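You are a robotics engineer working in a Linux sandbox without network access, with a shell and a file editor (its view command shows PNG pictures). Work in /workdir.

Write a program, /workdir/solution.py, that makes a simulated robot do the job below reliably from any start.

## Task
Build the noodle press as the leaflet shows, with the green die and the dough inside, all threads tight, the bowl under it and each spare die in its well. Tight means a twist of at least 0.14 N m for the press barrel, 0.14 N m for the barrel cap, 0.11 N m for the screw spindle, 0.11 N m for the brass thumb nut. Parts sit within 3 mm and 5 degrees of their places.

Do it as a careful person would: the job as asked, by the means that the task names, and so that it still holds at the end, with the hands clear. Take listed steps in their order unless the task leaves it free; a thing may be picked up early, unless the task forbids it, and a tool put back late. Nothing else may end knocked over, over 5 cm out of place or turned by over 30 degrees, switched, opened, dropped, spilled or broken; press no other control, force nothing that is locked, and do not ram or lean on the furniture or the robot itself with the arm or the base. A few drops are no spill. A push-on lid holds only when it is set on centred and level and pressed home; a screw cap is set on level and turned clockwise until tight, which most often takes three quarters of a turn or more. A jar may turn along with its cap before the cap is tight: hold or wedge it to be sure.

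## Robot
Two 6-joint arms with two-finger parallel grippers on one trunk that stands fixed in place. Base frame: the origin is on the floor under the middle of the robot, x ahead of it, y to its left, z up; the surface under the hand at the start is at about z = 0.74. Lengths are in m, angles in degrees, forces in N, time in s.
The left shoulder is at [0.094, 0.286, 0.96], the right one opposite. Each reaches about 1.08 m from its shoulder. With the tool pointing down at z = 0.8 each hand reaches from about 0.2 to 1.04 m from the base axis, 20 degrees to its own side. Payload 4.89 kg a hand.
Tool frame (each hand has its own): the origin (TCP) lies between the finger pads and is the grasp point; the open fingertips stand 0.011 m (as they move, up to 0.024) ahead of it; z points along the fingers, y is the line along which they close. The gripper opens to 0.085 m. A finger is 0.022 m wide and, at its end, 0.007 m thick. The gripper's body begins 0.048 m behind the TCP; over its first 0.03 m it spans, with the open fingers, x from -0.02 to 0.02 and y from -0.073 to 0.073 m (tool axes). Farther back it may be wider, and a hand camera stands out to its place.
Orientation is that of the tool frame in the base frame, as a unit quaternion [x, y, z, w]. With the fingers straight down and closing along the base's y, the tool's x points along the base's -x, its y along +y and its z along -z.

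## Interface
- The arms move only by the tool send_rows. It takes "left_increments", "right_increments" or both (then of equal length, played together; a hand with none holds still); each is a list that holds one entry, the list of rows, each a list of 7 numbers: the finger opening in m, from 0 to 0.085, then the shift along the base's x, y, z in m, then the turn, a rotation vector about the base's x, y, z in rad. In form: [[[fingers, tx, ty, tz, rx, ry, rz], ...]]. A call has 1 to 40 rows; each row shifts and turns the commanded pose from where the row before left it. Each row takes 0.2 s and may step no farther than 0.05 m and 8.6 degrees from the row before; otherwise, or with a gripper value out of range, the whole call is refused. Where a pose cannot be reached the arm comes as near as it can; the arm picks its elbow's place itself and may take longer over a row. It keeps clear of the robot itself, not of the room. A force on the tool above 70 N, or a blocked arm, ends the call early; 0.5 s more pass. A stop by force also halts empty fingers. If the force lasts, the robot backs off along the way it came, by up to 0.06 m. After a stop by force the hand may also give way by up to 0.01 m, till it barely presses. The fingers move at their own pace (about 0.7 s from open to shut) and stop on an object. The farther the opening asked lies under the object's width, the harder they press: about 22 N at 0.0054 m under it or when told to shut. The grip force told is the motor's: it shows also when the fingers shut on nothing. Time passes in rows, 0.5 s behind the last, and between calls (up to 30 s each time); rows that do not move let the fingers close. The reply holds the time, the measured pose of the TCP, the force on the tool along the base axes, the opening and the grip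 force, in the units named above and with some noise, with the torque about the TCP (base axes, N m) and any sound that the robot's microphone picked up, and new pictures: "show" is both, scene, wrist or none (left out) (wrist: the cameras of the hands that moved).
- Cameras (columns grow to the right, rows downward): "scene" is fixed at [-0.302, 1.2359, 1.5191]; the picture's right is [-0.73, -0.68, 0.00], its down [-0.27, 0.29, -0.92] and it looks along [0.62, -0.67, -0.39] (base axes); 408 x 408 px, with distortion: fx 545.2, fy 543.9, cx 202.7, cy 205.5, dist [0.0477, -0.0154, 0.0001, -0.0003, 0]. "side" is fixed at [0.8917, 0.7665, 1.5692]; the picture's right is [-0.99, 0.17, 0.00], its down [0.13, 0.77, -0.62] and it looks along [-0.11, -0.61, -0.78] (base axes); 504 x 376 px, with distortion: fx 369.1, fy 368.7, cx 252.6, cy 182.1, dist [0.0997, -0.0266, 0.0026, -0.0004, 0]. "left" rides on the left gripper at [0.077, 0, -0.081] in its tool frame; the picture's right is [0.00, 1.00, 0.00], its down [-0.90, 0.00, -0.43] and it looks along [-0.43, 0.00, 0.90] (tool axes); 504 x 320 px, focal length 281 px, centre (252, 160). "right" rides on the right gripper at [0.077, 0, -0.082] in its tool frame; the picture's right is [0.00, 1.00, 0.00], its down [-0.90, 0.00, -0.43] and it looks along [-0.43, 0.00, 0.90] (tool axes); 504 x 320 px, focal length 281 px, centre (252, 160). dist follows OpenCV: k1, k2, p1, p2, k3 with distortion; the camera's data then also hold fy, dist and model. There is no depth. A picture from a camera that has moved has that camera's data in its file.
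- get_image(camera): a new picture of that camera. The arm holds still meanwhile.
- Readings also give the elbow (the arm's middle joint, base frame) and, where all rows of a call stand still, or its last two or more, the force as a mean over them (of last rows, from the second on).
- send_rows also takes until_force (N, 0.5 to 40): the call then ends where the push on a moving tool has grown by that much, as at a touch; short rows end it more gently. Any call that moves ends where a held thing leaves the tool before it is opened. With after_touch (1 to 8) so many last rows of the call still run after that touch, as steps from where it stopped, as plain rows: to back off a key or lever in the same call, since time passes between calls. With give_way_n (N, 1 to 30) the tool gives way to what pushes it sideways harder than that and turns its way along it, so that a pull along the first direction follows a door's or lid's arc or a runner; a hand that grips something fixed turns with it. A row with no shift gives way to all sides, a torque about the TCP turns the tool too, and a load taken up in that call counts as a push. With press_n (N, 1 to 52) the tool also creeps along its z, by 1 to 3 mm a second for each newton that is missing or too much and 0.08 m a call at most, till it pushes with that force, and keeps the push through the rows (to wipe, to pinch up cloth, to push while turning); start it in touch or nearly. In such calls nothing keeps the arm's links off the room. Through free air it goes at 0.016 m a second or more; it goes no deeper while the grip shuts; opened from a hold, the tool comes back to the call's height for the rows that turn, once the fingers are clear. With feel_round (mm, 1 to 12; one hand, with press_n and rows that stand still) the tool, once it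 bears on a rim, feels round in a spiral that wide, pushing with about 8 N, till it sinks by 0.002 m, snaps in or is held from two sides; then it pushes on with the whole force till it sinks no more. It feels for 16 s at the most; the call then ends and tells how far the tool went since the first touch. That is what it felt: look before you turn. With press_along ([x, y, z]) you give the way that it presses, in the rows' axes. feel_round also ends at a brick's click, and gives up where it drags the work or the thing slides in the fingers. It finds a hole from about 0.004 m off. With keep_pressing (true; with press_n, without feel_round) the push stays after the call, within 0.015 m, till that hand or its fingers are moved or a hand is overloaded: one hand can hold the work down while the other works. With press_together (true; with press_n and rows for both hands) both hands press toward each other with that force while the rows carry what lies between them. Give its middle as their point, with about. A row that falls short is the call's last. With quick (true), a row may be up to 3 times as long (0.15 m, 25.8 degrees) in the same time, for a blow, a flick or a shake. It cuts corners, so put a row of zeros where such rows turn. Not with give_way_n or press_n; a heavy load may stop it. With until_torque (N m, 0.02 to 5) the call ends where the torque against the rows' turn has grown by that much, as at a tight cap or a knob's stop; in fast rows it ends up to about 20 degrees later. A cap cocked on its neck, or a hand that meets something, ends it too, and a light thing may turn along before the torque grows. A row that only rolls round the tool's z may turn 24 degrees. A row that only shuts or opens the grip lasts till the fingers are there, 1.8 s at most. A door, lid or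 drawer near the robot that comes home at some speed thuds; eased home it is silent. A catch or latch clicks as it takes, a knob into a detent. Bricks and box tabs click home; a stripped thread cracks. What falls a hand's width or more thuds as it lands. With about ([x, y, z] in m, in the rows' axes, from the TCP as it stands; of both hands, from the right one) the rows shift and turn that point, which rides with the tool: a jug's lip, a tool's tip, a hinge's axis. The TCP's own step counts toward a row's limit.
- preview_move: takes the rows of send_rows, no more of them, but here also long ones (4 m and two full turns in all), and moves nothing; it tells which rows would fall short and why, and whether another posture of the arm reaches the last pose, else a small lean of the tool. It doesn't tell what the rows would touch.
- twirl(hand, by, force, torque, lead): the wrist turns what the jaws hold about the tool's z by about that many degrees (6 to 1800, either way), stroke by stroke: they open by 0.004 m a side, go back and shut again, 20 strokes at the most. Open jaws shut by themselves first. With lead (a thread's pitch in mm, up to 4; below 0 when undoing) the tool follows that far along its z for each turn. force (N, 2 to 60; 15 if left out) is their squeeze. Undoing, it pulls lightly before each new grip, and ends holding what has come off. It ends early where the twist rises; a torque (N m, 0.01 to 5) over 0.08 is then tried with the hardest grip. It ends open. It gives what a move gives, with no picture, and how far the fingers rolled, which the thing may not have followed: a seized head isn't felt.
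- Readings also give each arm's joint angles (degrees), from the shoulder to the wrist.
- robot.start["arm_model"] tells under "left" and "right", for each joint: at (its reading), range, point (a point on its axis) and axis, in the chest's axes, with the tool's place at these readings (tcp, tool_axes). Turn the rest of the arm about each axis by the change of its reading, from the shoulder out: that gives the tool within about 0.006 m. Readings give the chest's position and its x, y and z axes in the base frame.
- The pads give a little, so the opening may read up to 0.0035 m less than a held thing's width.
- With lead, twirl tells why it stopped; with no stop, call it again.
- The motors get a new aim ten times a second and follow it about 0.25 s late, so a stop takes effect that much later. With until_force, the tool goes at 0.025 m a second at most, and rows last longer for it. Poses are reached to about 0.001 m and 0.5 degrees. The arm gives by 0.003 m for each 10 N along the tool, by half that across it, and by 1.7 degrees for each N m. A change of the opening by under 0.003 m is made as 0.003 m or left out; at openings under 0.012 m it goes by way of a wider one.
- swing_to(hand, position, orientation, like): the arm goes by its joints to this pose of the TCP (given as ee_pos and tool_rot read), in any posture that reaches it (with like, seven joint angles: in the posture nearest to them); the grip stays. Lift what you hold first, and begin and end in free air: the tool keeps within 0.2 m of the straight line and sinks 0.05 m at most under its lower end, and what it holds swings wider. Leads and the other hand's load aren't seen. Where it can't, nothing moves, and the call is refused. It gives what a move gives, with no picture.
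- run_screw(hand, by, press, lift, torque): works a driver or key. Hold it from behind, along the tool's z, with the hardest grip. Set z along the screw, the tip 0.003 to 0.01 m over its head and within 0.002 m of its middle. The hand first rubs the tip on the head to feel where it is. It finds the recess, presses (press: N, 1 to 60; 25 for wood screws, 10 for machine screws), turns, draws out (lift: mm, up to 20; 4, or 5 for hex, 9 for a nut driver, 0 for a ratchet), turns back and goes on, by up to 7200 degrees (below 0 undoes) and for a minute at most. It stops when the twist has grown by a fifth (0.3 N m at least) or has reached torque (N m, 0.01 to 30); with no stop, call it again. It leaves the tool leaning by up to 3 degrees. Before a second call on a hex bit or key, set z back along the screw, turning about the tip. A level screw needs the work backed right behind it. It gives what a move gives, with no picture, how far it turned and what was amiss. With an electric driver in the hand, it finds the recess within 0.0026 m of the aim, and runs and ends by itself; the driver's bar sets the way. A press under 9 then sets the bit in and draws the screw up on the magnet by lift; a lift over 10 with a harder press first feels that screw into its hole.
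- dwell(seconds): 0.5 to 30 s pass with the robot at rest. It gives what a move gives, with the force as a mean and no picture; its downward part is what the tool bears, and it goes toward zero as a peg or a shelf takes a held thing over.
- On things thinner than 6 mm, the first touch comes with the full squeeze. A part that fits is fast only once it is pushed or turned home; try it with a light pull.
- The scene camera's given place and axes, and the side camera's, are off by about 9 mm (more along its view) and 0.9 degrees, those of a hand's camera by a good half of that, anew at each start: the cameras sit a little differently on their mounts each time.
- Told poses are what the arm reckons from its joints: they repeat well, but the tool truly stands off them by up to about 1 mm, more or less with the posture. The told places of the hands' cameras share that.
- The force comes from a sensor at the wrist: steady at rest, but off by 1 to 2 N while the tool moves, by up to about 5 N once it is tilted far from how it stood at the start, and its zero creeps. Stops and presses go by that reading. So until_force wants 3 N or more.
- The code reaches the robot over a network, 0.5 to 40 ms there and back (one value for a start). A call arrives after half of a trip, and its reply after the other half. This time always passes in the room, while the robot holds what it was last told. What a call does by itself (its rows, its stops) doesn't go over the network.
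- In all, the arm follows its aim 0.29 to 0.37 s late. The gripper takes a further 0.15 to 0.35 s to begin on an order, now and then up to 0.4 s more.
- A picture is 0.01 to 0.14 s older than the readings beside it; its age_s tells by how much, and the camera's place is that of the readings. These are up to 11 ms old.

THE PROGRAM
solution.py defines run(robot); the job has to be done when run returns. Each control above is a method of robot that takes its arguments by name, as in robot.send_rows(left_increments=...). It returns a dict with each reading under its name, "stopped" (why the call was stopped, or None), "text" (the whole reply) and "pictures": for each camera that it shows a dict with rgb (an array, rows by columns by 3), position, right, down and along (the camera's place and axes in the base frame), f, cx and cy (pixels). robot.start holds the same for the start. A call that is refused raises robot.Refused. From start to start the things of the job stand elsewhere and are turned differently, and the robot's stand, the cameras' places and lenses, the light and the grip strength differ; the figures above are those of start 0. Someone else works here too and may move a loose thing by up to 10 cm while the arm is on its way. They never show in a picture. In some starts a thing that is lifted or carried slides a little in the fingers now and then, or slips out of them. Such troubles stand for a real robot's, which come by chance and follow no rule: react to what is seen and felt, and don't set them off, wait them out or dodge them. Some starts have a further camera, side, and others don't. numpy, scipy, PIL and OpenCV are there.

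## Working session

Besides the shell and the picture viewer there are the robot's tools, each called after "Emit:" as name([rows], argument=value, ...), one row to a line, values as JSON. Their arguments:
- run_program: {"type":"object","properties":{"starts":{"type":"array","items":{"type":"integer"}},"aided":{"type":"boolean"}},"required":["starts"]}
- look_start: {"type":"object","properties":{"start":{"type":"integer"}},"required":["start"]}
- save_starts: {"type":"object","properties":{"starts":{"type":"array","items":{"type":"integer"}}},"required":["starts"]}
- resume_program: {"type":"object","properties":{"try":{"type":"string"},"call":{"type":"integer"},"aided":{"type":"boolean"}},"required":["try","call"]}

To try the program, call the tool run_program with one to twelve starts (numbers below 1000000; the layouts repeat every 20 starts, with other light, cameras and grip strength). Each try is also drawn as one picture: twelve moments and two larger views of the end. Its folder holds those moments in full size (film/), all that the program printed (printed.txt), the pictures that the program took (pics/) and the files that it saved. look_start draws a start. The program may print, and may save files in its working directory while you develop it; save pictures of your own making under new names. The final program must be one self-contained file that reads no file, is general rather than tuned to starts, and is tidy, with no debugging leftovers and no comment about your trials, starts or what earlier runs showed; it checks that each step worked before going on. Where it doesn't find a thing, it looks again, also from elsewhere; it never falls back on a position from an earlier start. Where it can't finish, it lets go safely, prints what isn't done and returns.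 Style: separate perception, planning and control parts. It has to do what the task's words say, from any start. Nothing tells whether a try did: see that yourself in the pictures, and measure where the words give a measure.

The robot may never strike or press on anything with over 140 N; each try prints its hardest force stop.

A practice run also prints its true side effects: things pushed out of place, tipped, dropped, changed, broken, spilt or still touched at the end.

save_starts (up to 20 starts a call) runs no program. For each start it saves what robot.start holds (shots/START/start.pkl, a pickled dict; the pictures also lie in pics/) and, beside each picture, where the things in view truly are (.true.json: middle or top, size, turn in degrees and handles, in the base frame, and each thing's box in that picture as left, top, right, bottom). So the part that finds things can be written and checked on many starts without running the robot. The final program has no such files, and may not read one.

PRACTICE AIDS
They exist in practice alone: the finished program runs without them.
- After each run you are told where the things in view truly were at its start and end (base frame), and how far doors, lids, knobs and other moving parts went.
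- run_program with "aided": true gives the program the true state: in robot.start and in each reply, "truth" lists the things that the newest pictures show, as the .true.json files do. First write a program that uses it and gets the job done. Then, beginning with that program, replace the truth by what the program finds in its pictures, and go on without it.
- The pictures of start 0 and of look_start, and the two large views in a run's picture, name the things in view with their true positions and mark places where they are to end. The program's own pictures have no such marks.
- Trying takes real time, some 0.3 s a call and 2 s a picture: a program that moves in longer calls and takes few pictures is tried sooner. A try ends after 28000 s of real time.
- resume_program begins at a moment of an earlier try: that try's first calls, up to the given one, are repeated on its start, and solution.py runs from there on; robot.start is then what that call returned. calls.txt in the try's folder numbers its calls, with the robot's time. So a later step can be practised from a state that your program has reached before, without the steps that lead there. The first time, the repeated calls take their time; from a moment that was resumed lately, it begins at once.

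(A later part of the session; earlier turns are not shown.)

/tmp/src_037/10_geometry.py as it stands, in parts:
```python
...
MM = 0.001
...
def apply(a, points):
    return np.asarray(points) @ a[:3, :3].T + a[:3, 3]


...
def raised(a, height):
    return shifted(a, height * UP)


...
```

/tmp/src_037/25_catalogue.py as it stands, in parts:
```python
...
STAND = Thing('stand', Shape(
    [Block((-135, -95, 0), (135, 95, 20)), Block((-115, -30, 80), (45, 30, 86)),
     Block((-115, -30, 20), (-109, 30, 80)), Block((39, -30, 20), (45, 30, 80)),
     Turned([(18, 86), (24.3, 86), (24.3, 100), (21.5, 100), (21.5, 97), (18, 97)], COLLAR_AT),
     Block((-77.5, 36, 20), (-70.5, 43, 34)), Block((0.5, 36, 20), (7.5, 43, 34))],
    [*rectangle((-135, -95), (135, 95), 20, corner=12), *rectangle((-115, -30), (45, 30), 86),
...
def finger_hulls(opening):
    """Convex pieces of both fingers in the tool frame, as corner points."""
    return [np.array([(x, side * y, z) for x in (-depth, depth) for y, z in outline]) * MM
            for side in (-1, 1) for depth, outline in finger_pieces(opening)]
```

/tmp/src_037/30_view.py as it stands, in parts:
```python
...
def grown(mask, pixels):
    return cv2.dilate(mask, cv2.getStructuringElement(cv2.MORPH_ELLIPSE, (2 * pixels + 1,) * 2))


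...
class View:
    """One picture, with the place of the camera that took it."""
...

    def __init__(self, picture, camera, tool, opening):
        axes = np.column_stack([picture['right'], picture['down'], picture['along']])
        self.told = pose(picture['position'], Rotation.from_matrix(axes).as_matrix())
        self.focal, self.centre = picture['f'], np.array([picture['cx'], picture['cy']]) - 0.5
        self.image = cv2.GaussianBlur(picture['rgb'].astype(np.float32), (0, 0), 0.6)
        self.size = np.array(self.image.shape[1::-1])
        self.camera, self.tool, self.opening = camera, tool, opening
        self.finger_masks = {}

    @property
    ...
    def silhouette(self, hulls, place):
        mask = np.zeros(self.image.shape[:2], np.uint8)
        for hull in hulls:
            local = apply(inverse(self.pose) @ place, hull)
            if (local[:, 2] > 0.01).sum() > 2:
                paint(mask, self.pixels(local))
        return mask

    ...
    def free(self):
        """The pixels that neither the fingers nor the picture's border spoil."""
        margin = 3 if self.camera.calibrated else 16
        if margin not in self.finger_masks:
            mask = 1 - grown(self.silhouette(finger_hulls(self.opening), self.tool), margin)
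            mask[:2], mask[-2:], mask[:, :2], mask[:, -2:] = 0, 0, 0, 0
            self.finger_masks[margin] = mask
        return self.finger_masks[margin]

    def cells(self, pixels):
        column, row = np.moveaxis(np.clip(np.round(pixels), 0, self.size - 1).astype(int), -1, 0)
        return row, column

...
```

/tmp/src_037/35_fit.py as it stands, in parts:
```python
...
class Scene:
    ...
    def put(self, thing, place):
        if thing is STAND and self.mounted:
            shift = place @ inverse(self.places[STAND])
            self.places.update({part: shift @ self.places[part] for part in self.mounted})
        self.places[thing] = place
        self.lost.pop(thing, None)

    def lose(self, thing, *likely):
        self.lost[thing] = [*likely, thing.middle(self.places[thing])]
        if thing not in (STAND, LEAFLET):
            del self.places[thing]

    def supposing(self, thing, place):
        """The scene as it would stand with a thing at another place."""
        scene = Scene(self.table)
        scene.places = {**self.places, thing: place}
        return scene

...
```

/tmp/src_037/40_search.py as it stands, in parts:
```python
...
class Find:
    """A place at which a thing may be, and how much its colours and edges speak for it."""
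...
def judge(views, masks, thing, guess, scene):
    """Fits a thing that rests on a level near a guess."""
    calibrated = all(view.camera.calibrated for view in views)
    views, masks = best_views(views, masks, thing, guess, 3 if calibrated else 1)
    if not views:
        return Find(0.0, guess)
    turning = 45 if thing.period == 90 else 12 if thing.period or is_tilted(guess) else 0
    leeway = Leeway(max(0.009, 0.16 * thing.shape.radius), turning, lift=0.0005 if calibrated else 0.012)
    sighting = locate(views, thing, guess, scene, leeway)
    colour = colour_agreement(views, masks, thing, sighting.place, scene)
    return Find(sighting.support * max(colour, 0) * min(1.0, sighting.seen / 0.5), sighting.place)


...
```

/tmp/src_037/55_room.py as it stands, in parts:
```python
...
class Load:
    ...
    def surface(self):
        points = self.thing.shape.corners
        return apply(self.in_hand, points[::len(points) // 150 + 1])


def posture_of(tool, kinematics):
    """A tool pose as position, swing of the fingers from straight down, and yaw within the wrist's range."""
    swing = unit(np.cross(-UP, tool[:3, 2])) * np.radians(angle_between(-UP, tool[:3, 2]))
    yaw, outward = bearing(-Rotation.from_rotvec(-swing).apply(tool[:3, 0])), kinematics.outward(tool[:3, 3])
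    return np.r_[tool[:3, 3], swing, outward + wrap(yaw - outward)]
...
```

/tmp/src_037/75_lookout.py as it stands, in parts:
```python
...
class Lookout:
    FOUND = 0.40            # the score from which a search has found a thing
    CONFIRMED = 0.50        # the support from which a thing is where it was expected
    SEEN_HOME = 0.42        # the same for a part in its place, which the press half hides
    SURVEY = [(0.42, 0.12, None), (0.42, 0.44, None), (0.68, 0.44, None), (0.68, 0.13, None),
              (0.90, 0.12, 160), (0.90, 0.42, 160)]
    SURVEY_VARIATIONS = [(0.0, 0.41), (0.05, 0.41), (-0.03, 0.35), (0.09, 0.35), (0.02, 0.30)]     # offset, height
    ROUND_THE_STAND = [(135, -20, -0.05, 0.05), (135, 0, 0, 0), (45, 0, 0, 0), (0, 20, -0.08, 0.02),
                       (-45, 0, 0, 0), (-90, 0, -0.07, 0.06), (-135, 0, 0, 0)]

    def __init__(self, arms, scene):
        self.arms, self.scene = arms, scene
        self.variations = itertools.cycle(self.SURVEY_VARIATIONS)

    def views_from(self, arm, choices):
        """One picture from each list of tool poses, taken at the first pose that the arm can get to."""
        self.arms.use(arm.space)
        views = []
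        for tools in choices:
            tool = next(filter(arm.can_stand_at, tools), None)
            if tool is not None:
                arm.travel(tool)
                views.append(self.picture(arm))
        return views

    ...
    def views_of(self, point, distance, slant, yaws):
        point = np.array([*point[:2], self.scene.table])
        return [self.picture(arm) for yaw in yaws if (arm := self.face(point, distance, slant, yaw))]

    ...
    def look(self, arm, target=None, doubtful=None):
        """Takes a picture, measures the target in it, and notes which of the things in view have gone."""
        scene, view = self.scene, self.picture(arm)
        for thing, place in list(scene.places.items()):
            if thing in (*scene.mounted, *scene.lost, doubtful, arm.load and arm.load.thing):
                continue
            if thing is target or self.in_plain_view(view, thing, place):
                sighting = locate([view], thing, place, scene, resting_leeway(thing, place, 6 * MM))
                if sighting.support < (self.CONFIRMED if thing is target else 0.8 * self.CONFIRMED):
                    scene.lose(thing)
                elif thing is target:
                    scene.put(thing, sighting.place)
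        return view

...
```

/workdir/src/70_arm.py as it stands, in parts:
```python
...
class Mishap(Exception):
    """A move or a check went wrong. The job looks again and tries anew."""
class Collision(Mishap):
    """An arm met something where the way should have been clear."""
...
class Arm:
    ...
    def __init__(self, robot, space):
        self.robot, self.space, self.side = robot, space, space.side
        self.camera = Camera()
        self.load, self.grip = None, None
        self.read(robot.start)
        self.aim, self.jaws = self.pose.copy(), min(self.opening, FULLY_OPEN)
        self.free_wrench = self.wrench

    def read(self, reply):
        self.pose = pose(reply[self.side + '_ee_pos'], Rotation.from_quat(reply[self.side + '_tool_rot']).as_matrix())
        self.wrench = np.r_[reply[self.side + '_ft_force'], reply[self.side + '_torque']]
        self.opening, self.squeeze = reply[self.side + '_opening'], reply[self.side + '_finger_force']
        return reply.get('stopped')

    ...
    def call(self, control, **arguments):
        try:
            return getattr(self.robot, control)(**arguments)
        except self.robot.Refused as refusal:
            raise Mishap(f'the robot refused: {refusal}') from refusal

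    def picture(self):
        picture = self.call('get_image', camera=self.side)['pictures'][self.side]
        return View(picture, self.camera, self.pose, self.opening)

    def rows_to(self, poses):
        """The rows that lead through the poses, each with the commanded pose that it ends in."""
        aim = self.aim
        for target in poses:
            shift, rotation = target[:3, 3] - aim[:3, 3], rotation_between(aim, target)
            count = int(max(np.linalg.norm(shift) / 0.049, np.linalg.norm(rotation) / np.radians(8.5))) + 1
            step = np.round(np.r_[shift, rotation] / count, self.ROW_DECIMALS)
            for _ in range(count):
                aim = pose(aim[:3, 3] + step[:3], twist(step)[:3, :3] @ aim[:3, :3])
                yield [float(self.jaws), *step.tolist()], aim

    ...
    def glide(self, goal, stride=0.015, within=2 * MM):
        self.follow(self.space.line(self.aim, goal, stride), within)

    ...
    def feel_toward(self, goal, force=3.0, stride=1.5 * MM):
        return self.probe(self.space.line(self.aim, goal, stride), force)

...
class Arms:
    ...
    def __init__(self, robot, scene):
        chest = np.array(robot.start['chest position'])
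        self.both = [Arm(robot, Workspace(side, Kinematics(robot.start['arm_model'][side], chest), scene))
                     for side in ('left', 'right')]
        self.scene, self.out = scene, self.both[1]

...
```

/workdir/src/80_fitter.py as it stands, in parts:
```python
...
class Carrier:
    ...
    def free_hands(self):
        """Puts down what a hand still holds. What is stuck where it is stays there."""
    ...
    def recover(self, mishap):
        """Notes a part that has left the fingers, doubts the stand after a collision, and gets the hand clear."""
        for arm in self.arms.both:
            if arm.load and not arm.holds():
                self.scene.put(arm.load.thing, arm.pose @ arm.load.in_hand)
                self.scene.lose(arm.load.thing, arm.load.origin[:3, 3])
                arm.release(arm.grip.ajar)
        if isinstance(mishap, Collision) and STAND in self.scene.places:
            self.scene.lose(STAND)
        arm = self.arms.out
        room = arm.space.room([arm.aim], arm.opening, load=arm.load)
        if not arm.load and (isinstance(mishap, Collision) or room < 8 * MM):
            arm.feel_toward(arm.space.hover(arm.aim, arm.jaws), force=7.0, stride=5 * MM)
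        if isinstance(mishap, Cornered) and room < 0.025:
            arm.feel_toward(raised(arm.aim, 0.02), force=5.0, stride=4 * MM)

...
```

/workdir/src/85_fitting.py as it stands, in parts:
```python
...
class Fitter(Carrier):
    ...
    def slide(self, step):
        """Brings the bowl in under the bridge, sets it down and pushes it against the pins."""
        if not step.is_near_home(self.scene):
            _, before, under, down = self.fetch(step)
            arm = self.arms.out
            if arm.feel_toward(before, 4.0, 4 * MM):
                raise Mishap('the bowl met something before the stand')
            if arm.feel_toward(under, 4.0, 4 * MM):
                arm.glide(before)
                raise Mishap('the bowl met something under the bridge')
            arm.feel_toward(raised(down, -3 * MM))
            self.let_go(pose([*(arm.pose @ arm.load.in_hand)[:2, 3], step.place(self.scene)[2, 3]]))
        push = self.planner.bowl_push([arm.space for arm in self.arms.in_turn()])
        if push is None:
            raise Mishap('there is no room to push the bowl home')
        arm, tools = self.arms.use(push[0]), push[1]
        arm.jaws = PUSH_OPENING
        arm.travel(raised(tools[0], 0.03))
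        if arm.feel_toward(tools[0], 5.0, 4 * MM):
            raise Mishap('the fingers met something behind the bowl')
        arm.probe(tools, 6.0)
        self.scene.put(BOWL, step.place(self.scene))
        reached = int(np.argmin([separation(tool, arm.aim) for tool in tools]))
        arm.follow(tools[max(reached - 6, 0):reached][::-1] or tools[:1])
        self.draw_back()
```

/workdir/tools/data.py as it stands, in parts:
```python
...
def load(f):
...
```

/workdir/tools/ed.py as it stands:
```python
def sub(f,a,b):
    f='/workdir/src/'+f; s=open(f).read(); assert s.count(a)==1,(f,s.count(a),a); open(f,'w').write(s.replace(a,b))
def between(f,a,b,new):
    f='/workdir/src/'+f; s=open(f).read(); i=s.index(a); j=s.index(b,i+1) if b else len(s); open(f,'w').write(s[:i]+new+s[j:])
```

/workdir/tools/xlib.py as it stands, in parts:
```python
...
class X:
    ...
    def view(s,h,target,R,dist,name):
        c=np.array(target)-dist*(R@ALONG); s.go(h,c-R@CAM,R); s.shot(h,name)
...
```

```bash
cd /workdir; cat src/00_header.py src/10_geometry.py src/25_catalogue.py; cat dev/trace.py dev/inject2.py build.py tools/ed.py
```

```text
"""Builds the noodle press in the order of its leaflet.

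The file has five parts: models (geometry, shapes, the catalogue of things), perception, planning, control,
and the job, which strings them together and checks every step.
"""
import contextlib
import itertools
from dataclasses import dataclass, field
from functools import cached_property, lru_cache

import cv2
import numpy as np
from scipy.spatial.transform import Rotation

# ----------------------------------------------------------------------------
# Geometry: poses are 4 x 4 matrices, lengths are metres
# ----------------------------------------------------------------------------
MM = 0.001
UP = np.array([0.0, 0.0, 1.0])
TOOL_DOWN = np.diag([-1.0, 1.0, -1.0])


def unit(v):
    v = np.asarray(v, float)
    return v / np.maximum(np.linalg.norm(v, axis=-1, keepdims=True), 1e-12)


def turn(axis, degrees):
    """The rotation about an axis, given as 'x', 'y', 'z' or as a vector."""
    if isinstance(axis, str):
        axis = np.eye(3)['xyz'.index(axis)]
    return Rotation.from_rotvec(unit(axis) * np.radians(degrees)).as_matrix()


def pose(position=(0, 0, 0), rotation=None):
    result = np.eye(4)
    result[:3, 3] = position
    if rotation is not None:
        result[:3, :3] = rotation
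    return result


def twist(step):
    """The pose for a shift and a rotation vector."""
    return pose(step[:3], Rotation.from_rotvec(step[3:]).as_matrix())


def inverse(a):
    return pose(-a[:3, :3].T @ a[:3, 3], a[:3, :3].T)


def apply(a, points):
    return np.asarray(points) @ a[:3, :3].T + a[:3, 3]


def shifted(a, shift):
    return pose(a[:3, 3] + shift, a[:3, :3])


def raised(a, height):
    return shifted(a, height * UP)


def backed(tool, distance):
    return shifted(tool, -distance * tool[:3, 2])


def rotation_between(a, b):
    """The rotation vector, in base axes, that turns pose a into pose b."""
    return Rotation.from_matrix(b[:3, :3] @ a[:3, :3].T).as_rotvec()


def angle_between(u, v):
    return np.degrees(np.arccos(np.clip(unit(u) @ unit(v), -1, 1)))


def is_tilted(a):
    """Whether a pose's z is well off the vertical, either way up."""
    return 10 < angle_between(a[:3, 2], UP) < 170


def bearing(v):
    return np.degrees(np.arctan2(v[1], v[0]))


def heading(degrees):
    return turn('z', degrees)[:, 0]


def wrap(degrees, period=360.0):
    return (degrees + period / 2) % period - period / 2


def level_distance(a, b):
    return float(np.linalg.norm(a[:2, 3] - b[:2, 3]))


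def separation(a, b):
    """How far apart two poses are, with a degree counted as a millimetre."""
    return max(np.linalg.norm(a[:3, 3] - b[:3, 3]), np.degrees(np.linalg.norm(rotation_between(a, b))) * MM)


def lattice(*ranges):
    return np.stack(np.meshgrid(*ranges, indexing='ij'), axis=-1).reshape(-1, len(ranges))


def steps(reach, step):
    """Evenly spaced values from -reach to reach, with zero among them."""
    count = int(np.ceil(reach / step - 1e-6))
    return np.linspace(-reach, reach, 2 * count + 1)


def turned_about(a, point, rotation):
    return pose(point + rotation @ (a[:3, 3] - point), rotation @ a[:3, :3])


def tool_axes(yaw, lean=0.0):
    """Fingers down, the camera looking toward the bearing yaw, the fingertips leaning that way by lean."""
    return turn('z', yaw) @ turn('y', -lean) @ TOOL_DOWN


# ----------------------------------------------------------------------------
# The catalogue: the things on the table, each in a frame with its foot at z = 0
# ----------------------------------------------------------------------------
@dataclass(eq=False)
class Thing:
    name: str
    shape: Shape
    colours: tuple
    period: float = 0.0     # the turn about z that brings it onto itself; 0 for a round thing
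    width: float = 0.0      # between the fingers
    tips: float = 0.0       # height of the fingertips' ends when it is held from above
    waists: tuple = ()      # the width and the height, in millimetres, of each band that the fingers can take
    lying: tuple = ()       # tilt of its axis and height of its origin when it lies on its side
    flips: bool = False     # whether it can also rest upside down, and differs then
    steepest: float = 180   # the greatest tilt in which it is looked for
    soft: bool = False      # whether a firm grip would spoil it
    mark: Shape = None      # the part that shows its colours, where that is not the whole

    def __post_init__(self):
        self.mark = self.mark or self.shape

    @property
    def height(self):
        return self.shape.corners[:, 2].max()

    @property
    def postures(self):
        return ('upright',) + ('lying',) * bool(self.lying) + ('flipped',) * self.flips

    def middle(self, place):
        return apply(place, self.shape.middle)


def die(name, colour):
    shape = Shape([Turned([(0, 0), (21, 0), (21, 11), (20, 12), (0, 12)])],
                  [Circle(20.6, 11.4), Circle(20.7, 0.6, 0.4), Flank((21, 1), (21, 11))])
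    return Thing(name, shape, (colour,), width=42 * MM, tips=6 * MM, waists=((42, 9),), lying=(90, 21 * MM),
                 steepest=90)


def spoke_edges(angle):
    return [Line(turn('z', angle) @ [15, side, 9.5], turn('z', angle) @ [35, side, 9.5], 0.6) for side in (-3.6, 3.6)]


COLLAR_AT = (-35, 0)
HOLDER_FLOOR = 5 * MM
WELLS_AT = {'orange die': (98, 0), 'blue die': (98, 60), 'white die': (98, -60)}

STAND = Thing('stand', Shape(
    [Block((-135, -95, 0), (135, 95, 20)), Block((-115, -30, 80), (45, 30, 86)),
     Block((-115, -30, 20), (-109, 30, 80)), Block((39, -30, 20), (45, 30, 80)),
     Turned([(18, 86), (24.3, 86), (24.3, 100), (21.5, 100), (21.5, 97), (18, 97)], COLLAR_AT),
     Block((-77.5, 36, 20), (-70.5, 43, 34)), Block((0.5, 36, 20), (7.5, 43, 34))],
    [*rectangle((-135, -95), (135, 95), 20, corner=12), *rectangle((-115, -30), (45, 30), 86),
     Circle(24.3, 100, at=COLLAR_AT), Circle(18, 97, 0.5, COLLAR_AT),
     *(Circle(22, 20, 0.7, at) for at in WELLS_AT.values())]), ('brown', 'red', 'orange'), period=360)
LEAFLET = Thing('leaflet', Shape(
    [Block((-210, 0, 0), (210, 3, 304), turn('x', -29.2)), Block((-210, 0, 0), (210, 193, 3)),
     Block((-210, 187, -32), (210, 190, 236), turn('x', 9.6))],
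    [Line((-205, 0, 1), (0, 0, 1)), Line((0, 0, 1), (205, 0, 1)), Line((-205, 148, 265), (205, 148, 265), 0.3),
     *(Line((x, 2, 4), (x, 100, 179)) for x in (-210, 210))]), ('pale',), period=360)
HOLDER = Thing('spindle holder', Shape(
    [Block((-35, -35, 0), (35, 35, 30))],
    [*rectangle((-35, -35), (35, 35), 30, 0.5, corner=6), Circle(6.8, 30, 2.0)]), ('dark',), period=90,
    mark=Shape([Turned([(0, 28), (6.5, 28), (6.5, 30), (0, 30)])]))
SAUCER = Thing('saucer', Shape([Turned([(0, 0), (37.5, 0), (37.5, 6), (0, 6)])], [Circle(37.5, 4)]), ('mint',))

GREEN_DIE, ORANGE_DIE = die('green die', 'green'), die('orange die', 'orange')
BLUE_DIE, WHITE_DIE = die('blue die', 'blue'), die('white die', 'pale')
BOWL = Thing('bowl', Shape(
    [Turned([(0, 0), (47.6, 0), (55.5, 43), (54, 44), (52.6, 43), (45.5, 3), (0, 3)])],
    [Circle(55.5, 42.4), Circle(52.7, 43), Circle(47.6, 0.6, 0.3), Flank((48.5, 3), (54.5, 39), 0.5)]),
    ('pale',), width=4 * MM, steepest=30)
BARREL = Thing('barrel', Shape(
    [Turned([(26, 0), (29.8, 0), (29.8, 24), (21.8, 24), (21.8, 92), (18.7, 92), (18.7, 20), (26, 20)])],
    [Circle(29.2, 0), Circle(29.3, 24), Circle(26.2, 0, 0.5), Circle(18.6, 91.6), Circle(21.7, 91.7),
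     Flank((29.8, 1), (29.8, 23)), Flank((21.8, 26), (21.8, 90), 1.5)]),
    ('pale',), width=44 * MM, tips=62 * MM, waists=((44, 50),), lying=(96.8, 32.4 * MM), flips=True)
DOUGH = Thing('dough', Shape(
    [Turned([(0, 0), (14, 0), (17.2, 4), (17.2, 38), (14, 42), (0, 42)])],
    [Brow(16.2, 40.3, 1.5), Circle(16.2, 1.7, 0.4), Flank((17.2, 5), (17.2, 37))]),
    ('pale',), width=34.5 * MM, tips=27 * MM, waists=((34.5, 24),), lying=(90, 17.2 * MM), steepest=90, soft=True)
PISTON = Thing('piston', Shape(
    [Turned([(0, 0), (18.4, 0), (18.4, 12), (7, 12), (7, 28), (0, 28)])],
    [Circle(18.3, 11.7), Circle(6.6, 27.7), Circle(18.3, 0.4, 0.4), Flank((18.3, 1), (18.3, 11)),
     Flank((7, 13), (7, 27))]),
    ('brass',), width=14 * MM, tips=17 * MM, waists=((14, 23), (36.8, 7)), lying=(90, 18.4 * MM))
CAP = Thing('cap', Shape(
    [Turned([(24, 0), (28.8, 0), (28.8, 18), (12.1, 18), (12.1, 28), (7.8, 28), (6, 26), (6, 14), (24, 14)])],
    [Circle(28.4, 17.9), Circle(12.1, 27.9), Circle(6, 26.5), Circle(28.5, 0.3, 0.3), Circle(24, 0, 0.5),
     Flank((28.7, 1), (28.7, 17)), Flank((12.1, 19), (12.1, 27), 0.5)]),
    ('pale',), width=57.5 * MM, tips=4 * MM, waists=((57.5, 12),), lying=(90, 28.8 * MM), flips=True)
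SPINDLE = Thing('spindle', Shape(
    [Turned([(0, 0), (5.4, 0), (5.4, 54), (13.8, 54), (13.8, 66.5), (6.5, 66.5), (6.5, 78), (3.8, 78), (3.8, 92),
             (0, 92)])],
    [Circle(13.2, 54.2), Circle(13.2, 66.4), Circle(4.5, 0.3), Circle(2.5, 91.6, 0.5), Flank((5.2, 3), (5.2, 52)),
     Flank((13.6, 55), (13.6, 65.5), 2.0), Flank((3.8, 80), (3.8, 90))]),
    ('pale',), width=27.5 * MM, tips=53 * MM, waists=((27.5, 60),), lying=(82, 5.5 * MM))
WHEEL = Thing('wheel', Shape(
    [Turned([(36.5, 0), (45, 0), (45, 9), (43, 12), (38.5, 12), (36.5, 9)]),
     Turned([(0, 0), (13.2, 0), (13.2, 12), (0, 12)]),
     Block((-37, -3.5, 2), (37, 3.5, 9.5)), Block((-3.5, -37, 2), (3.5, 37, 9.5))],
    [Circle(45, 8.5, 0.6), Circle(13.2, 11.8), *rectangle((-5.8, -5.8), (5.8, 5.8), 11.8, 2.0),
     *(edge for angle in range(0, 360, 90) for edge in spoke_edges(angle))]),
    ('red',), period=90, width=32.5 * MM, tips=2 * MM, steepest=30)
NUT = Thing('thumb nut', Shape(
    [Turned([(0, 0), (8.2, 0), (8.2, 6), (12.9, 6), (12.9, 17), (12, 18), (0, 18)])],
    [Circle(12.3, 17.5), Circle(12.7, 6, 0.6), Circle(8.2, 0, 0.3), Flank((12.8, 7), (12.8, 17))]),
    ('brass',), width=25.5 * MM, tips=7 * MM, waists=((25.5, 13), (25.5, 7.5)), lying=(90, 12.9 * MM), flips=True)

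SPARE_DIES = (ORANGE_DIE, BLUE_DIE, WHITE_DIE)
LIE_AT_FIRST = (BARREL, SPINDLE)
LOOSE_THINGS = (BOWL, WHEEL, SAUCER, BARREL, CAP, GREEN_DIE, *SPARE_DIES, DOUGH, SPINDLE, PISTON, NUT, HOLDER)

FULLY_OPEN = 0.085
CAMERA_AT = np.array([0.077, 0.0, -0.081])
CAMERA_ALONG = unit([-0.43, 0.0, 0.90])


def fingertip_reach(opening):
    """How far the fingertips stand ahead of the TCP: the fingers swing on links as they close."""
    return float(np.sqrt(0.057 ** 2 - (opening / 2 - 0.0053) ** 2) - 0.0325)


def finger_pieces(opening):
    """A finger's pad, its back and its links: half their width along x and their outline in y and z, in millimetres."""
    half, tip = opening / 2 / MM, fingertip_reach(opening) / MM
    knuckle = (62 + half * 0.2, -64 - half * 0.5)
    return [(11, [(half, tip), (half + 7, tip), (half + 7, tip - 38), (half, tip - 38)]),
            (8, [(half + 7, tip - 2), (half + 13, tip - 9), (half + 14, tip - 38), (half + 7, tip - 38)]),
            (19, [(half + 2, tip - 39), (half + 28, tip - 42), (half + 28, tip - 54), (half + 2, tip - 52)]),
            (19, [(half + 2, tip - 45), (half + 14, tip - 45), (20, -84), (6, -84)]),
            (14, [(half + 18, tip - 50), (half + 30, tip - 45), knuckle, (knuckle[0] - 12, knuckle[1] - 8)])]


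def finger_hulls(opening):
    """Convex pieces of both fingers in the tool frame, as corner points."""
    return [np.array([(x, side * y, z) for x in (-depth, depth) for y, z in outline]) * MM
            for side in (-1, 1) for depth, outline in finger_pieces(opening)]


# ---- dev tracing (aided runs): logs to log.txt, pickles views ----
import pickle, time, traceback, functools
LOG=open('log.txt','w'); TRUTH={}; REC=[]; T0=time.time(); CALLS=[0]
NAMES={'noodle press stand':STAND,'enamel bowl':BOWL,'green noodle die':GREEN_DIE,'white noodle die':WHITE_DIE,'orange noodle die':ORANGE_DIE,'blue noodle die':BLUE_DIE,'rice dough':DOUGH,'brass piston':PISTON,'red hand wheel':WHEEL,'press barrel':BARREL,'barrel cap':CAP,'screw spindle':SPINDLE,'brass thumb nut':NUT,'green saucer':SAUCER,'spindle holder':HOLDER,'leaflet':LEAFLET}
np.set_printoptions(precision=1,suppress=True,linewidth=200)
def log(*a): print(f'[{CALLS[0]}]',*a,file=LOG,flush=True)
_print=print
def print(*a,**k):
    if 'file' not in k:
        log('PRINT',*a)
        if str(a[0]).startswith('   '): return
    _print(*a,**k)
def terr(thing,place):
    t=TRUTH.get(thing)
    if t is None or thing is LEAFLET: return ''
    e=(apply(place,[0,0,thing.height/2])-t['centre'])*1e3
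    return f"err{e} tilt {angle_between(place[:3,2],UP):.0f}/{t['tilt']}"
class Spy:
    def __init__(s,r): s.r=r; s.start=r.start; s.Refused=r.Refused
    def __getattr__(s,n):
        def f(**k):
            CALLS[0]+=1; r=getattr(s.r,n)(**k)
            if n=='get_image':
                TRUTH.clear(); TRUTH.update({NAMES[t['name']]:t for t in r.get('truth',[])}); log('pic',k['camera'])
            else:
                side='left' if 'left_increments' in k or k.get('hand')=='left' else 'right'
                o={a:b for a,b in k.items() if 'incre' not in a}
                extra=[l[:160] for l in r['text'].split('\n') if l and not l.startswith(('left','right','chest','clock','truth','stopped'))]
                log(n,side,o,len(k.get(side+'_increments',[[]])[0]),np.array(r[side+'_ee_pos'])*1e3-[0,0,740],'F',np.array(r[side+'_ft_force']),*(['T',r[side+'_torque'][2]] if 'press_n' in k else []),'open',round(r[side+'_opening']*1e3,1),r[side+'_finger_force'],(r['stopped'] or '')[:150],*extra)
            return r
        return f
_locate=locate; DEPTH=[0]
def locate(views,thing,guess,scene,leeway):
    s=_locate(views,thing,guess,scene,leeway)
    if not DEPTH[0]: log(f'   locate {thing.name} sup {s.support:.2f} seen {s.seen:.2f} moved {(thing.middle(s.place)-thing.middle(guess))*1e3} {np.degrees(np.linalg.norm(rotation_between(guess,s.place))):.1f}°',terr(thing,s.place))
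    return s
def quiet(f,show):
    def g(*a,**k):
        DEPTH[0]+=1
        try: r=f(*a,**k)
        finally: DEPTH[0]-=1
        log('  ',f.__name__,show(a,r)); return r
    return g
def showfind(th,f): return f'{th.name} score {f.score:.2f} '+(f'{f.place[:3,3]*1e3} {terr(th,f.place)}' if f.place is not None else '')
search=quiet(search,lambda a,r:showfind(a[1],max(r)))
examine=quiet(examine,lambda a,r:showfind(a[1],r))
calibrate=quiet(calibrate,lambda a,r:f'{np.array(r[1])*100} {a[0].mount[:3,3]*1e3}')
find_leaflet=quiet(find_leaflet,lambda a,r:f'{r.score:.2f}')
_slide=Imprint.slide
def slide(self,view):
    r=_slide(self,view); log('   imprint',r,f'L0 {self.pattern@self.sample(view,0):.2f}'); return r
Imprint.slide=slide
def traced(cls,name):
    f=getattr(cls,name)
    def g(self,*a,**k):
        log('>>',name,*[getattr(x,'name',None) or getattr(getattr(x,'thing',None),'name','') for x in a],f't={time.time()-T0:.0f}')
        return f(self,*a,**k)
    setattr(cls,name,g)
for n in('take','hover_over','put_down','let_go','recover','make_room'): traced(Carrier,n)
traced(Job,'do'); traced(Lookout,'find'); traced(Lookout,'sees_home')
_follow=Arm.follow
def follow(self,poses,within=2*MM):
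    c=CALLS[0]; _follow(self,poses,within); e=(self.pose-poses[-1])[:3,3]*1e3
    log('   miss',e,f'{np.degrees(np.linalg.norm(rotation_between(self.pose,poses[-1]))):.1f}° n{CALLS[0]-c}')
Arm.follow=follow
_picture=Arm.picture
def picture(arm):
    v=_picture(arm); sc=arm.space.scene
    REC.append(dict(call=CALLS[0],side=arm.side,told=v.told,f=v.focal,c=v.centre,tool=v.tool,opening=v.opening,mount=arm.camera.mount,wood=arm.camera.wood,places={t.name:p for t,p in sc.places.items()},mounted=[t.name for t in sc.mounted],load=arm.load and (arm.load.thing.name,arm.load.in_hand),truth={t.name:d for t,d in TRUTH.items()},top=sc.top if len(REC)==30 else None,calibrated=arm.camera.calibrated))
    return v
Arm.picture=picture
_build=Job.build
def build(self):
    try: _build(self)
    except Mishap: raise
    except Exception: log(traceback.format_exc()); _print(traceback.format_exc()[-700:]); raise
Job.build=build
_run=run
def run(robot):
    try: _run(Spy(robot))
    except Exception: log(traceback.format_exc()); _print(traceback.format_exc()[-700:])
    pickle.dump(REC,open('rec.pkl','wb')); _print('calls',CALLS[0],'s',round(time.time()-T0))
# dev: false negatives in start_thread (once per part): before turning or after it
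import random
FAILED=set(); _st=Fitter.start_thread
def start_thread(self,step):
    if step.thing in FAILED: return _st(self,step)
    FAILED.add(step.thing); mode=random.Random(time.time()).choice(['touch','round','after'])
    if mode=='after': _st(self,step)
    else:
        self.fetch(step); self.lower_to(step.touch-4)
        if mode=='round': self.arms.out.feel_round(5,3)
    raise Mishap(f'INJECTED {mode} {step.thing.name}')
Fitter.start_thread=start_thread
traced(Fitter,'regrip')
import sys,glob
s=''.join(open(f).read() for f in sorted(glob.glob('/workdir/src/*.py')))
for f in sys.argv[1:]: s+='\n\n'+open(f).read()
open('/workdir/solution.py','w').write(s.rstrip()+'\n')
compile(s,'solution.py','exec')
def sub(f,a,b):
    f='/workdir/src/'+f; s=open(f).read(); assert s.count(a)==1,(f,s.count(a),a); open(f,'w').write(s.replace(a,b))
def between(f,a,b,new):
    f='/workdir/src/'+f; s=open(f).read(); i=s.index(a); j=s.index(b,i+1) if b else len(s); open(f,'w').write(s[:i]+new+s[j:])
```

```bash
cd /workdir; cp -r src /tmp/src_046; cat > /tmp/e1.py <<'EOF'
exec(open('/workdir/tools/ed.py').read())
sub('30_view.py', "def __init__(self, picture, camera, tool, opening):", "def __init__(self, picture, camera, tool, hand):")
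sub('30_view.py', "        self.camera, self.tool, self.opening = camera, tool, opening\n        self.finger_masks = {}\n",
    "        self.camera, self.tool = camera, tool\n        self.hand = hand        # convex pieces, in the tool frame, of what blocks the view\n        self.hand_masks = {}\n")
between('30_view.py', '        """The pixels that neither the fingers nor', '    def cells', '''        """The pixels that neither the hand nor the picture's border spoil."""
        margin = 3 if self.camera.calibrated else 16
        if margin not in self.hand_masks:
            mask = 1 - grown(self.silhouette(self.hand, self.tool), margin)
            mask[:2], mask[-2:], mask[:, :2], mask[:, -2:] = 0, 0, 0, 0
            self.hand_masks[margin] = mask
        return self.hand_masks[margin]

''')
between('70_arm.py', '    def picture(self):', '    def rows_to', '''    def picture(self, past_load=False):
        """A new view. In one that looks past the load, the load counts as a part of the hand."""
        picture = self.call('get_image', camera=self.side)['pictures'][self.side]
        hand = finger_hulls(self.opening) + (self.load.hulls() if self.load and past_load else [])
        return View(picture, self.camera, self.pose, hand)

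''')
sub('55_room.py', '''        return apply(self.in_hand, points[::len(points) // 150 + 1])
''', '''        return apply(self.in_hand, points[::len(points) // 150 + 1])

    def hulls(self):
        """Convex pieces, in the tool frame, that cover the thing even if it has slid a little."""
        hulls = [apply(self.in_hand, hull) for hull in self.thing.shape.hulls]
        return [np.vstack([hull, hull + [0, 0, 0.012]]) for hull in hulls]
''')
sub('75_lookout.py', "                views.append(self.picture(arm))\n", "                views.append(arm.picture(past_load=True))\n")
sub('75_lookout.py', "return [self.picture(arm) for yaw in yaws if", "return [arm.picture(past_load=True) for yaw in yaws if")
EOF
python3 /tmp/e1.py; grep -n "view.opening\|\.opening" src/*.py | grep -v "arm.opening\|self.opening"; grep -n "lookout.picture\|self.picture" src/*.py; cat tools/rec.py; cat src/20_shapes.py | sed -n 1,171p
```

```text
src/70_arm.py:92:            return self.load.imprint.slide(self.picture()) is not None
src/75_lookout.py:179:        scene, view = self.scene, self.picture(arm)
src/80_fitter.py:44:        imprint = Imprint(self.lookout.picture(arm), thing, arm.pose @ in_hand)
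exec(open('/workdir/tools/data.py').read())
import os
THINGS={t.name:t for t in NAMES.values()}
def records(d):
    R=pickle.load(open(d+'/rec.pkl','rb'))
    files=[f for f in sorted(glob.glob(d+'/pics/*.png'),key=lambda f:int(os.path.basename(f).split('_')[0])) if not os.path.basename(f).startswith('000')]
    for r,f in zip(R,files): r['file']=f
    return R
def view_of(r):
    cam=Camera(); cam.mount=r['mount']; cam.wood=r['wood']; cam.calibrated=True
    rgb=cv2.imread(r['file'])[...,::-1]; t=r['told']
    return View(dict(rgb=rgb,right=t[:3,0],down=t[:3,1],along=t[:3,2],position=t[:3,3],f=r['f'],cx=r['c'][0]+.5,cy=r['c'][1]+.5),cam,r['tool'],r['opening'])
def scene_of(r):
    s=Scene(.74); s.places={THINGS[n]:p for n,p in r['places'].items()}; s.mounted=[THINGS[n] for n in r['mounted']]; return s
def draw(r,items=(),box=None,scale=2,view=None,label=''):
    v=view or view_of(r); im=cv2.resize(cv2.imread(r['file']),None,fx=scale,fy=scale,interpolation=cv2.INTER_CUBIC); s=scene_of(r)
    for thing,place,col in items:
        o=Outline(v,thing,place,s)
        for p in v.project(apply(place,o.points)): cv2.circle(im,tuple(np.round((p+.5)*scale-.5).astype(int).tolist()),1,col,-1)
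    if box: im=im[box[1]*scale:box[3]*scale,box[0]*scale:box[2]*scale].copy()
    cv2.putText(im,f"{r['call']} {label}",(4,14),0,.5,(0,0,255),1)
    return im
def at(R,call): return next(r for r in R if r['call']==call)
# ----------------------------------------------------------------------------
# Shapes: solids and their visible edges, given in millimetres
# ----------------------------------------------------------------------------
def ray_span(starts, end, low, high):
    """The fractions of the way from each start to end at which a ray enters and leaves a box."""
    way = np.where(np.abs(end - starts) < 1e-9, 1e-9, end - starts)
    near, far = (low - starts) / way, (high - starts) / way
    enter = np.maximum(np.minimum(near, far).max(axis=1), 1.5 * MM / np.linalg.norm(way, axis=1))
    return enter, np.minimum(np.maximum(near, far).min(axis=1), 1.0)


class Turned:
    """A solid of revolution about an upright axis; its profile is a polygon of (radius, height)."""
    CELL = 0.25 * MM
    BORDER = 80

    def __init__(self, profile, at=(0, 0)):
        self.profile = np.array(profile, float) * MM
        self.at = np.array([*at, 0.0]) * MM
        radius, top = self.profile.max(axis=0)
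        self.low = self.at + [-radius, -radius, self.profile[:, 1].min()]
        self.high = self.at + [radius, radius, top]
        cells = np.round(self.profile / self.CELL).astype(np.int32) + [0, self.BORDER]
        section = np.zeros(cells.max(0)[::-1] + self.BORDER, np.uint8)
        cv2.fillPoly(section, [cells], 1)
        outside, inside = (cv2.distanceTransform(mask, cv2.DIST_L2, 5) for mask in (1 - section, section))
        self.field = (outside - inside) * self.CELL

    def distance(self, points):
        points = points - self.at
        column = np.hypot(points[..., 0], points[..., 1]) / self.CELL
        row = points[..., 2] / self.CELL + self.BORDER
        near_column = np.minimum(np.round(column), self.field.shape[1] - 1).astype(int)
        near_row = np.clip(np.round(row), 0, self.field.shape[0] - 1).astype(int)
        beyond = np.maximum(np.hypot(column - near_column, row - near_row) - 1, 0)
        return self.field[near_row, near_column] + beyond * self.CELL

    def hides(self, points, eye):
        enter, leave = ray_span(points, eye, self.low, self.high)
        hidden = enter < leave
        if hidden.any():
            fractions = np.linspace(enter[hidden], leave[hidden], 40)[..., None]
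            hidden[hidden] = (self.distance(points[hidden] + fractions * (eye - points[hidden])) < 0).any(axis=0)
        return hidden

    def hulls(self):
        """Point sets whose convex hulls together cover the solid's outline."""
        circle = np.array([heading(a) for a in range(0, 360, 15)])
        rings = [self.at + radius * circle + height * UP for radius, height in self.profile]
        pairs = zip(rings, rings[1:], self.profile[:, 1], self.profile[1:, 1])
        return [np.vstack([lower, upper]) for lower, upper, z0, z1 in pairs if z1 > z0]


class Block:
    """A box between two corners, in a frame that may be turned."""

    def __init__(self, low, high, rotation=None):
        self.low, self.high = np.array(low, float) * MM, np.array(high, float) * MM
        self.rotation = np.eye(3) if rotation is None else rotation

    def distance(self, points):
        beyond = np.abs(points @ self.rotation - (self.low + self.high) / 2) - (self.high - self.low) / 2
        return np.linalg.norm(np.maximum(beyond, 0), axis=-1) + np.minimum(beyond.max(axis=-1), 0)

    def hides(self, points, eye):
        enter, leave = ray_span(points @ self.rotation, eye @ self.rotation, self.low, self.high)
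        return enter < leave

    def hulls(self):
        return [np.array(list(itertools.product(*zip(self.low, self.high)))) @ self.rotation.T]


class Circle:
    """A level circular edge."""

    def __init__(self, radius, height, weight=1.0, at=(0, 0)):
        self.weight = weight
        angles = np.linspace(0, 2 * np.pi, int(np.clip(radius * 3.5, 28, 110)), endpoint=False)
        outward = np.c_[np.cos(angles), np.sin(angles), np.zeros_like(angles)]
        self.points = (outward * radius + [*at, height]) * MM
        self.tangents = np.cross(UP, outward)

    def sample(self, eye):
        return self.points, self.tangents


class Brow(Circle):
    """A rounded rim, which shows an edge only on its far side."""

    def sample(self, eye):
        far = self.points[:, :2] @ unit(eye[:2]) < 0
        return self.points[far], self.tangents[far]


class Line:
    """A straight edge."""

    def __init__(self, start, end, weight=1.0):
        self.weight = weight
        start, end = np.array(start, float), np.array(end, float)
        count = int(np.clip(np.linalg.norm(end - start) / 1.8, 5, 36))
        self.points = (start + np.outer((np.arange(count) + 0.7) / (count + 0.4), end - start)) * MM
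        self.tangents = np.tile(unit(end - start), (count, 1))

    def sample(self, eye):
        return self.points, self.tangents


class Flank:
    """The two outlines of a cylinder or cone about z, between two (radius, height) pairs."""

    def __init__(self, lower, upper, weight=1.0):
        self.weight = weight
        self.lower, self.upper = np.array(lower, float) * MM, np.array(upper, float) * MM
        count = int(np.clip((upper[1] - lower[1]) / 1.6, 4, 30))
        self.stations = self.lower + np.outer((np.arange(count) + 0.5) / count, self.upper - self.lower)

    def sample(self, eye):
        slope = (self.upper[0] - self.lower[0]) / (self.upper[1] - self.lower[1])
        cosine = (self.lower[0] + slope * (eye[2] - self.lower[1])) / max(np.hypot(eye[0], eye[1]), 1e-6)
        if abs(cosine) > 0.9:
            return np.zeros((0, 3)), np.zeros((0, 3))
        points, tangents = [], []
        for side in (-1, 1):
            outward = heading(bearing(eye) + side * np.degrees(np.arccos(cosine)))
            points.append(np.outer(self.stations[:, 0], outward) + np.outer(self.stations[:, 1], UP))
            tangents.append(np.tile(unit(slope * outward + UP), (len(self.stations), 1)))
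        return np.vstack(points), np.vstack(tangents)


def rectangle(low, high, height, weight=1.0, corner=0.0):
    """The four edges of a level rectangle, without its rounded corners."""
    (x0, y0), (x1, y1) = low, high
    return ([Line((x0 + corner, y, height), (x1 - corner, y, height), weight) for y in (y0, y1)]
            + [Line((x, y0 + corner, height), (x, y1 - corner, height), weight) for x in (x0, x1)])


class Shape:
    """Solids, which take up room and hide what lies behind them, and the edges that show in a picture."""

    def __init__(self, solids, edges=()):
        self.solids, self.edges = solids, edges
        self.hulls = [hull for solid in solids for hull in solid.hulls()]
        self.corners = np.vstack(self.hulls)
        self.middle = (self.corners.min(0) + self.corners.max(0)) / 2
        self.radius = np.linalg.norm(self.corners - self.middle, axis=1).max()

    @cached_property
    def filling(self):
        """A lattice of points inside the solids."""
        low, high = self.corners.min(0), self.corners.max(0)
        spacing = max(1.5 * MM, self.radius / 28)
        points = lattice(*(np.arange(a + 0.5 * MM, b, spacing) for a, b in zip(low, high)))
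        return points[self.distance(points) < 0]

    def distance(self, points):
        return np.min([solid.distance(points) for solid in self.solids], axis=0)

    def hides(self, points, eye):
        return np.any([solid.hides(points, eye) for solid in self.solids], axis=0)

    def visible_edges(self, eye):
        """Points, tangents and weights of the edges as seen from eye, all in the shape's frame."""
        samples = [edge.sample(eye) for edge in self.edges]
        points, tangents = (np.vstack(column) for column in zip(*samples))
        weights = np.concatenate([np.full(len(s[0]), edge.weight) for s, edge in zip(samples, self.edges)])
        seen = ~self.hides(points + 0.4 * MM * UP, eye)
        seen[~seen] = ~self.hides(points[~seen] + 0.7 * MM * unit(points[~seen] * [1, 1, 0]), eye)
        return points[seen], tangents[seen], weights[seen]
```

```bash
cd /workdir; cat > /tmp/e2.py <<'EOF'
exec(open('/workdir/tools/ed.py').read())
sub('75_lookout.py', '''    CONFIRMED = 0.50        # the support from which a thing is where it was expected
''', '''    CONFIRMED = 0.50        # the support from which a part is where it was expected
    STAND_CONFIRMED = 0.44  # the same for the stand, on which parts cast shadows
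''')
sub('75_lookout.py', '''                if sighting.support < (self.CONFIRMED if thing is target else 0.8 * self.CONFIRMED):
                    scene.lose(thing)
                elif thing is target:
                    scene.put(thing, sighting.place)
''', '''                needed = self.STAND_CONFIRMED if thing is STAND else self.CONFIRMED
                if sighting.support < (needed if thing is target else self.UNMOVED):
                    scene.lose(thing)
                elif thing is target and sighting.seen > 0.13:
                    scene.put(thing, sighting.place)
''')
sub('75_lookout.py', '''    SEEN_HOME = 0.42        # the same for a part in its place, which the press half hides
''', '''    SEEN_HOME = 0.42        # the same for a part in its place, which the press half hides
    UNMOVED = 0.40          # the same for a thing that is only seen in passing
''')
sub('40_search.py', '''    return Find(sighting.support * max(colour, 0) * min(1.0, sighting.seen / 0.5), sighting.place)
''', '''    enough = 0.25 if thing is STAND and calibrated else 0.5
    return Find(sighting.support * max(colour, 0) * min(1.0, sighting.seen / enough), sighting.place)
''')
sub('85_fitting.py', "raise Mishap('the bowl met something before the stand')", "raise Collision('the bowl met something before the stand')")
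sub('85_fitting.py', "raise Mishap('the bowl met something under the bridge')", "raise Collision('the bowl met something under the bridge')")
sub('85_fitting.py', '''            arm.feel_toward(raised(down, -3 * MM))
''', '''            if not arm.feel_toward(raised(down, -5 * MM)):
                arm.glide(under)
                arm.glide(before)
                raise Collision('the bowl finds no board under it')
''')
EOF
python3 /tmp/e2.py; sed -n 1,40p src/90_job.py; cat tools/data.py; ls runs | tail -30
```

```text
# ----------------------------------------------------------------------------
# The job: every step is done, checked, and tried anew if it went wrong
# ----------------------------------------------------------------------------
class Job:
    TABLE = 0.74
    ATTEMPTS = 12

    def __init__(self, robot):
        self.scene = Scene(self.TABLE)
        self.arms = Arms(robot, self.scene)
        self.lookout = Lookout(self.arms, self.scene)
        planner = Planner(self.scene, [arm.space for arm in self.arms.both])
        self.fitter = Fitter(self.arms, self.scene, planner, self.lookout)

    def build(self):
        """Follows the leaflet, then checks once more the parts that nothing holds in their places."""
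        self.insist(self.lookout.begin)
        for step in STEPS:
            self.insist(self.do, step)
        for step in STEPS:
            if step.thing in (*SPARE_DIES, BOWL):
                self.scene.mounted.remove(step.thing)
                self.insist(self.do, step)

    def insist(self, action, *arguments):
        for _ in range(self.ATTEMPTS):
            try:
                self.fitter.free_hands()
                return action(*arguments)
            except Mishap as mishap:
                print(f'Trouble: {mishap}')
                with contextlib.suppress(Mishap):
                    self.fitter.recover(mishap)
        raise Mishap('the trouble persists')

    def do(self, step):
        """Fits a part, unless it is in its place already."""
        self.lookout.find_lost(step.thing)
        if not (step.is_near_home(self.scene) and self.is_done(step)):
            self.fitter.draw_stand_near()
exec(open('/workdir/tools/lib.py').read())
NAMES={'noodle press stand':STAND,'enamel bowl':BOWL,'green noodle die':GREEN_DIE,'white noodle die':WHITE_DIE,'orange noodle die':ORANGE_DIE,'blue noodle die':BLUE_DIE,'rice dough':DOUGH,'brass piston':PISTON,'red hand wheel':WHEEL,'press barrel':BARREL,'barrel cap':CAP,'screw spindle':SPINDLE,'brass thumb nut':NUT,'green saucer':SAUCER,'spindle holder':HOLDER,'leaflet':LEAFLET}
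def load(f):
    out,truth,model=pickle.load(open(f,'rb')); cams={s:Camera() for s in('left','right')}
    V={(t,s):[View(o[2],cams[s],o[3],o[4]) for o in out if o[0]==t and o[1]==s] for t in('survey','calib','leaflet') for s in cams}
    for s in cams: cams[s].learn_wood(V['survey',s])
    T={NAMES[t['name']]:t for t in truth}
    for o in out:
        if len(o)>5:
            for t in o[5]: T.setdefault(NAMES[t['name']],t)
    return V,cams,T
def grid(ims,cols,out):
    while len(ims)%cols: ims.append(np.zeros_like(ims[0]))
    cv2.imwrite(out,np.vstack([np.hstack(ims[i:i+cols]) for i in range(0,len(ims),cols)]))
FILES=sorted(glob.glob('/workdir/runs/016*/data.pkl'))
036_start190
036_start191
036_start192
036_start193
037_start200
037_start201
037_start202
037_start203
037_start204
037_start205
037_start206
037_start207
037_start208
037_start209
037_start210
037_start211
038_start208
039_start208
040_start208
041_start208
042_start208
043_start208
044_start208
045_start208
046_start212
046_start213
046_start214
046_start215
046_start216
046_start217
```

```bash
cd /workdir; cat > /tmp/e3.py <<'EOF'
exec(open('/workdir/tools/ed.py').read())
sub('35_fit.py', '''    def supposing(self''', '''    def doubt_stand(self):
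        if STAND in self.places:
            self.lose(STAND)

    def supposing(self''')
sub('80_fitter.py', '''        if isinstance(mishap, Collision) and STAND in self.scene.places:
            self.scene.lose(STAND)
''', '''        if isinstance(mishap, Collision):
            self.scene.doubt_stand()
''')
sub('90_job.py', '''        for _ in range(self.ATTEMPTS):
            try:
                self.fitter.free_hands()
''', '''        """Tries until an action succeeds. Where it keeps failing, the stand may have been moved unnoticed."""
        for attempt in range(self.ATTEMPTS):
            try:
                self.fitter.free_hands()
                if attempt % 3 == 2:
                    self.scene.doubt_stand()
''')
EOF
python3 /tmp/e3.py
sed -i "s/cam,r\['tool'\],r\['opening'\])/cam,r['tool'],finger_hulls(r['opening'])+list(extra))/; s/def view_of(r):/def view_of(r,extra=()):/" tools/rec.py
sed -i "s/View(o\[2\],cams\[s\],o\[3\],o\[4\])/View(o[2],cams[s],o[3],finger_hulls(o[4]))/" tools/data.py
sed -i "s/^def picture(arm):/def picture(arm,**k):/; s/v=_picture(arm);/v=_picture(arm,**k);/; s/opening=v.opening/opening=arm.opening/" dev/trace.py
cat tools/lib.py; grep -n "find\|search\|PRINT" runs/046_start215/log.txt | sed -n 15,60p
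```

```text
import glob,pickle,sys,time,json
for _f in sorted(glob.glob('/workdir/src/*.py')): exec(compile(open(_f).read(),_f,'exec'))
np.set_printoptions(precision=3,suppress=True,linewidth=200)
104:[57]    search thumb nut score 0.51 [565.2   1.7 740. ] err[ 0.2 -0.3  0. ] tilt 0/0
105:[57]    search spindle holder score 0.58 [ 635.3 -240.   739.9] err[ 0.3 -0.  -0.1] tilt 0/0
122:[66] PRINT Trouble: the orange die left the fingers
126:[67] >> find orange die t=133
130:[69]    search orange die score 0.83 [ 767.6 -248.7  740. ] err[ 0.6  0.3 -0. ] tilt 0/0
131:[69]    search orange die score 0.00 
158:[85] PRINT Trouble: the orange die left the fingers
162:[86] >> find orange die t=164
166:[88]    search orange die score 0.80 [ 766.1 -247.8  740. ] err[ 0.1  0.2 -0. ] tilt 0/0
167:[88]    search orange die score 0.00 
359:[185] PRINT Trouble: the bowl is not fast in its place
419:[205] PRINT Trouble: the bowl is not fast in its place
551:[263] PRINT Trouble: the barrel slid in the fingers
553:[263] >> find stand t=458
560:[267]    search stand score 0.37 [808.8  12.6 739.9] err[-1.2  0.6 -0.1] tilt 0/0
567:[271]    search stand score 0.18 [809.6   1.6 740. ] err[ -0.4 -10.4  -0. ] tilt 0/0
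627:[310]    search stand score 0.23 [809.7   7.9 740.2] err[-0.3 -4.1  0.2] tilt 0/0
684:[347]    search stand score 0.36 [809.3  12.6 740.2] err[-0.7  0.6  0.2] tilt 0/0
685:[347]    search stand score 0.36 [809.3  12.6 740.2] err[-0.7  0.6  0.2] tilt 0/0
686:[347] PRINT Trouble: the stand is nowhere to be seen
688:[347] >> find stand t=628
695:[351]    search stand score 0.36 [809.2  12.7 740. ] err[-0.8  0.7 -0. ] tilt 0/0
702:[355]    search stand score 0.36 [809.6  12.3 739.9] err[-0.4  0.3 -0.1] tilt 0/0
704:[356] PRINT Trouble: the barrel left the fingers
708:[357] >> find stand t=661
712:[359]    search stand score 0.65 [809.2  12.8 740.1] err[-0.8  0.8  0.1] tilt 0/0
713:[359] >> find barrel t=665
717:[361]    search barrel score 0.00 
718:[361]    search barrel score 0.00 
722:[363]    search barrel score 0.01 [275.8 158.9 772.4] err[ 198.1 -157.8  721. ] tilt 97/180
723:[363]    search barrel score 0.00 
727:[365]    search barrel score 0.12 [289.6 302.2 772.4] err[194.2 -34.  721. ] tilt 97/180
728:[365]    search barrel score 0.00 
732:[367]    search barrel score 0.12 [289.6 302.2 772.4] err[194.2 -34.  721. ] tilt 97/180
733:[367]    search barrel score 0.00 
772:[392]    search barrel score 0.06 [507.  627.1 832. ] err[388.  330.1 740. ] tilt 180/180
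773:[392]    search barrel score 0.00 
812:[417]    search barrel score 0.03 [537.2 672.7 772.4] err[393.1 337.5 720.9] tilt 97/180
813:[417]    search barrel score 0.00 
840:[424]    search barrel score 0.03 [537.2 672.7 772.4] err[393.1 337.5 720.9] tilt 97/180
841:[424] PRINT Trouble: the barrel is nowhere to be seen
844:[424] >> find stand t=766
848:[426]    search stand score 0.65 [809.5  12.8 740. ] err[-0.5  0.8  0. ] tilt 0/0
849:[426] >> find barrel t=773
853:[428]    search barrel score 0.00 
854:[428]    search barrel score 0.00 
```

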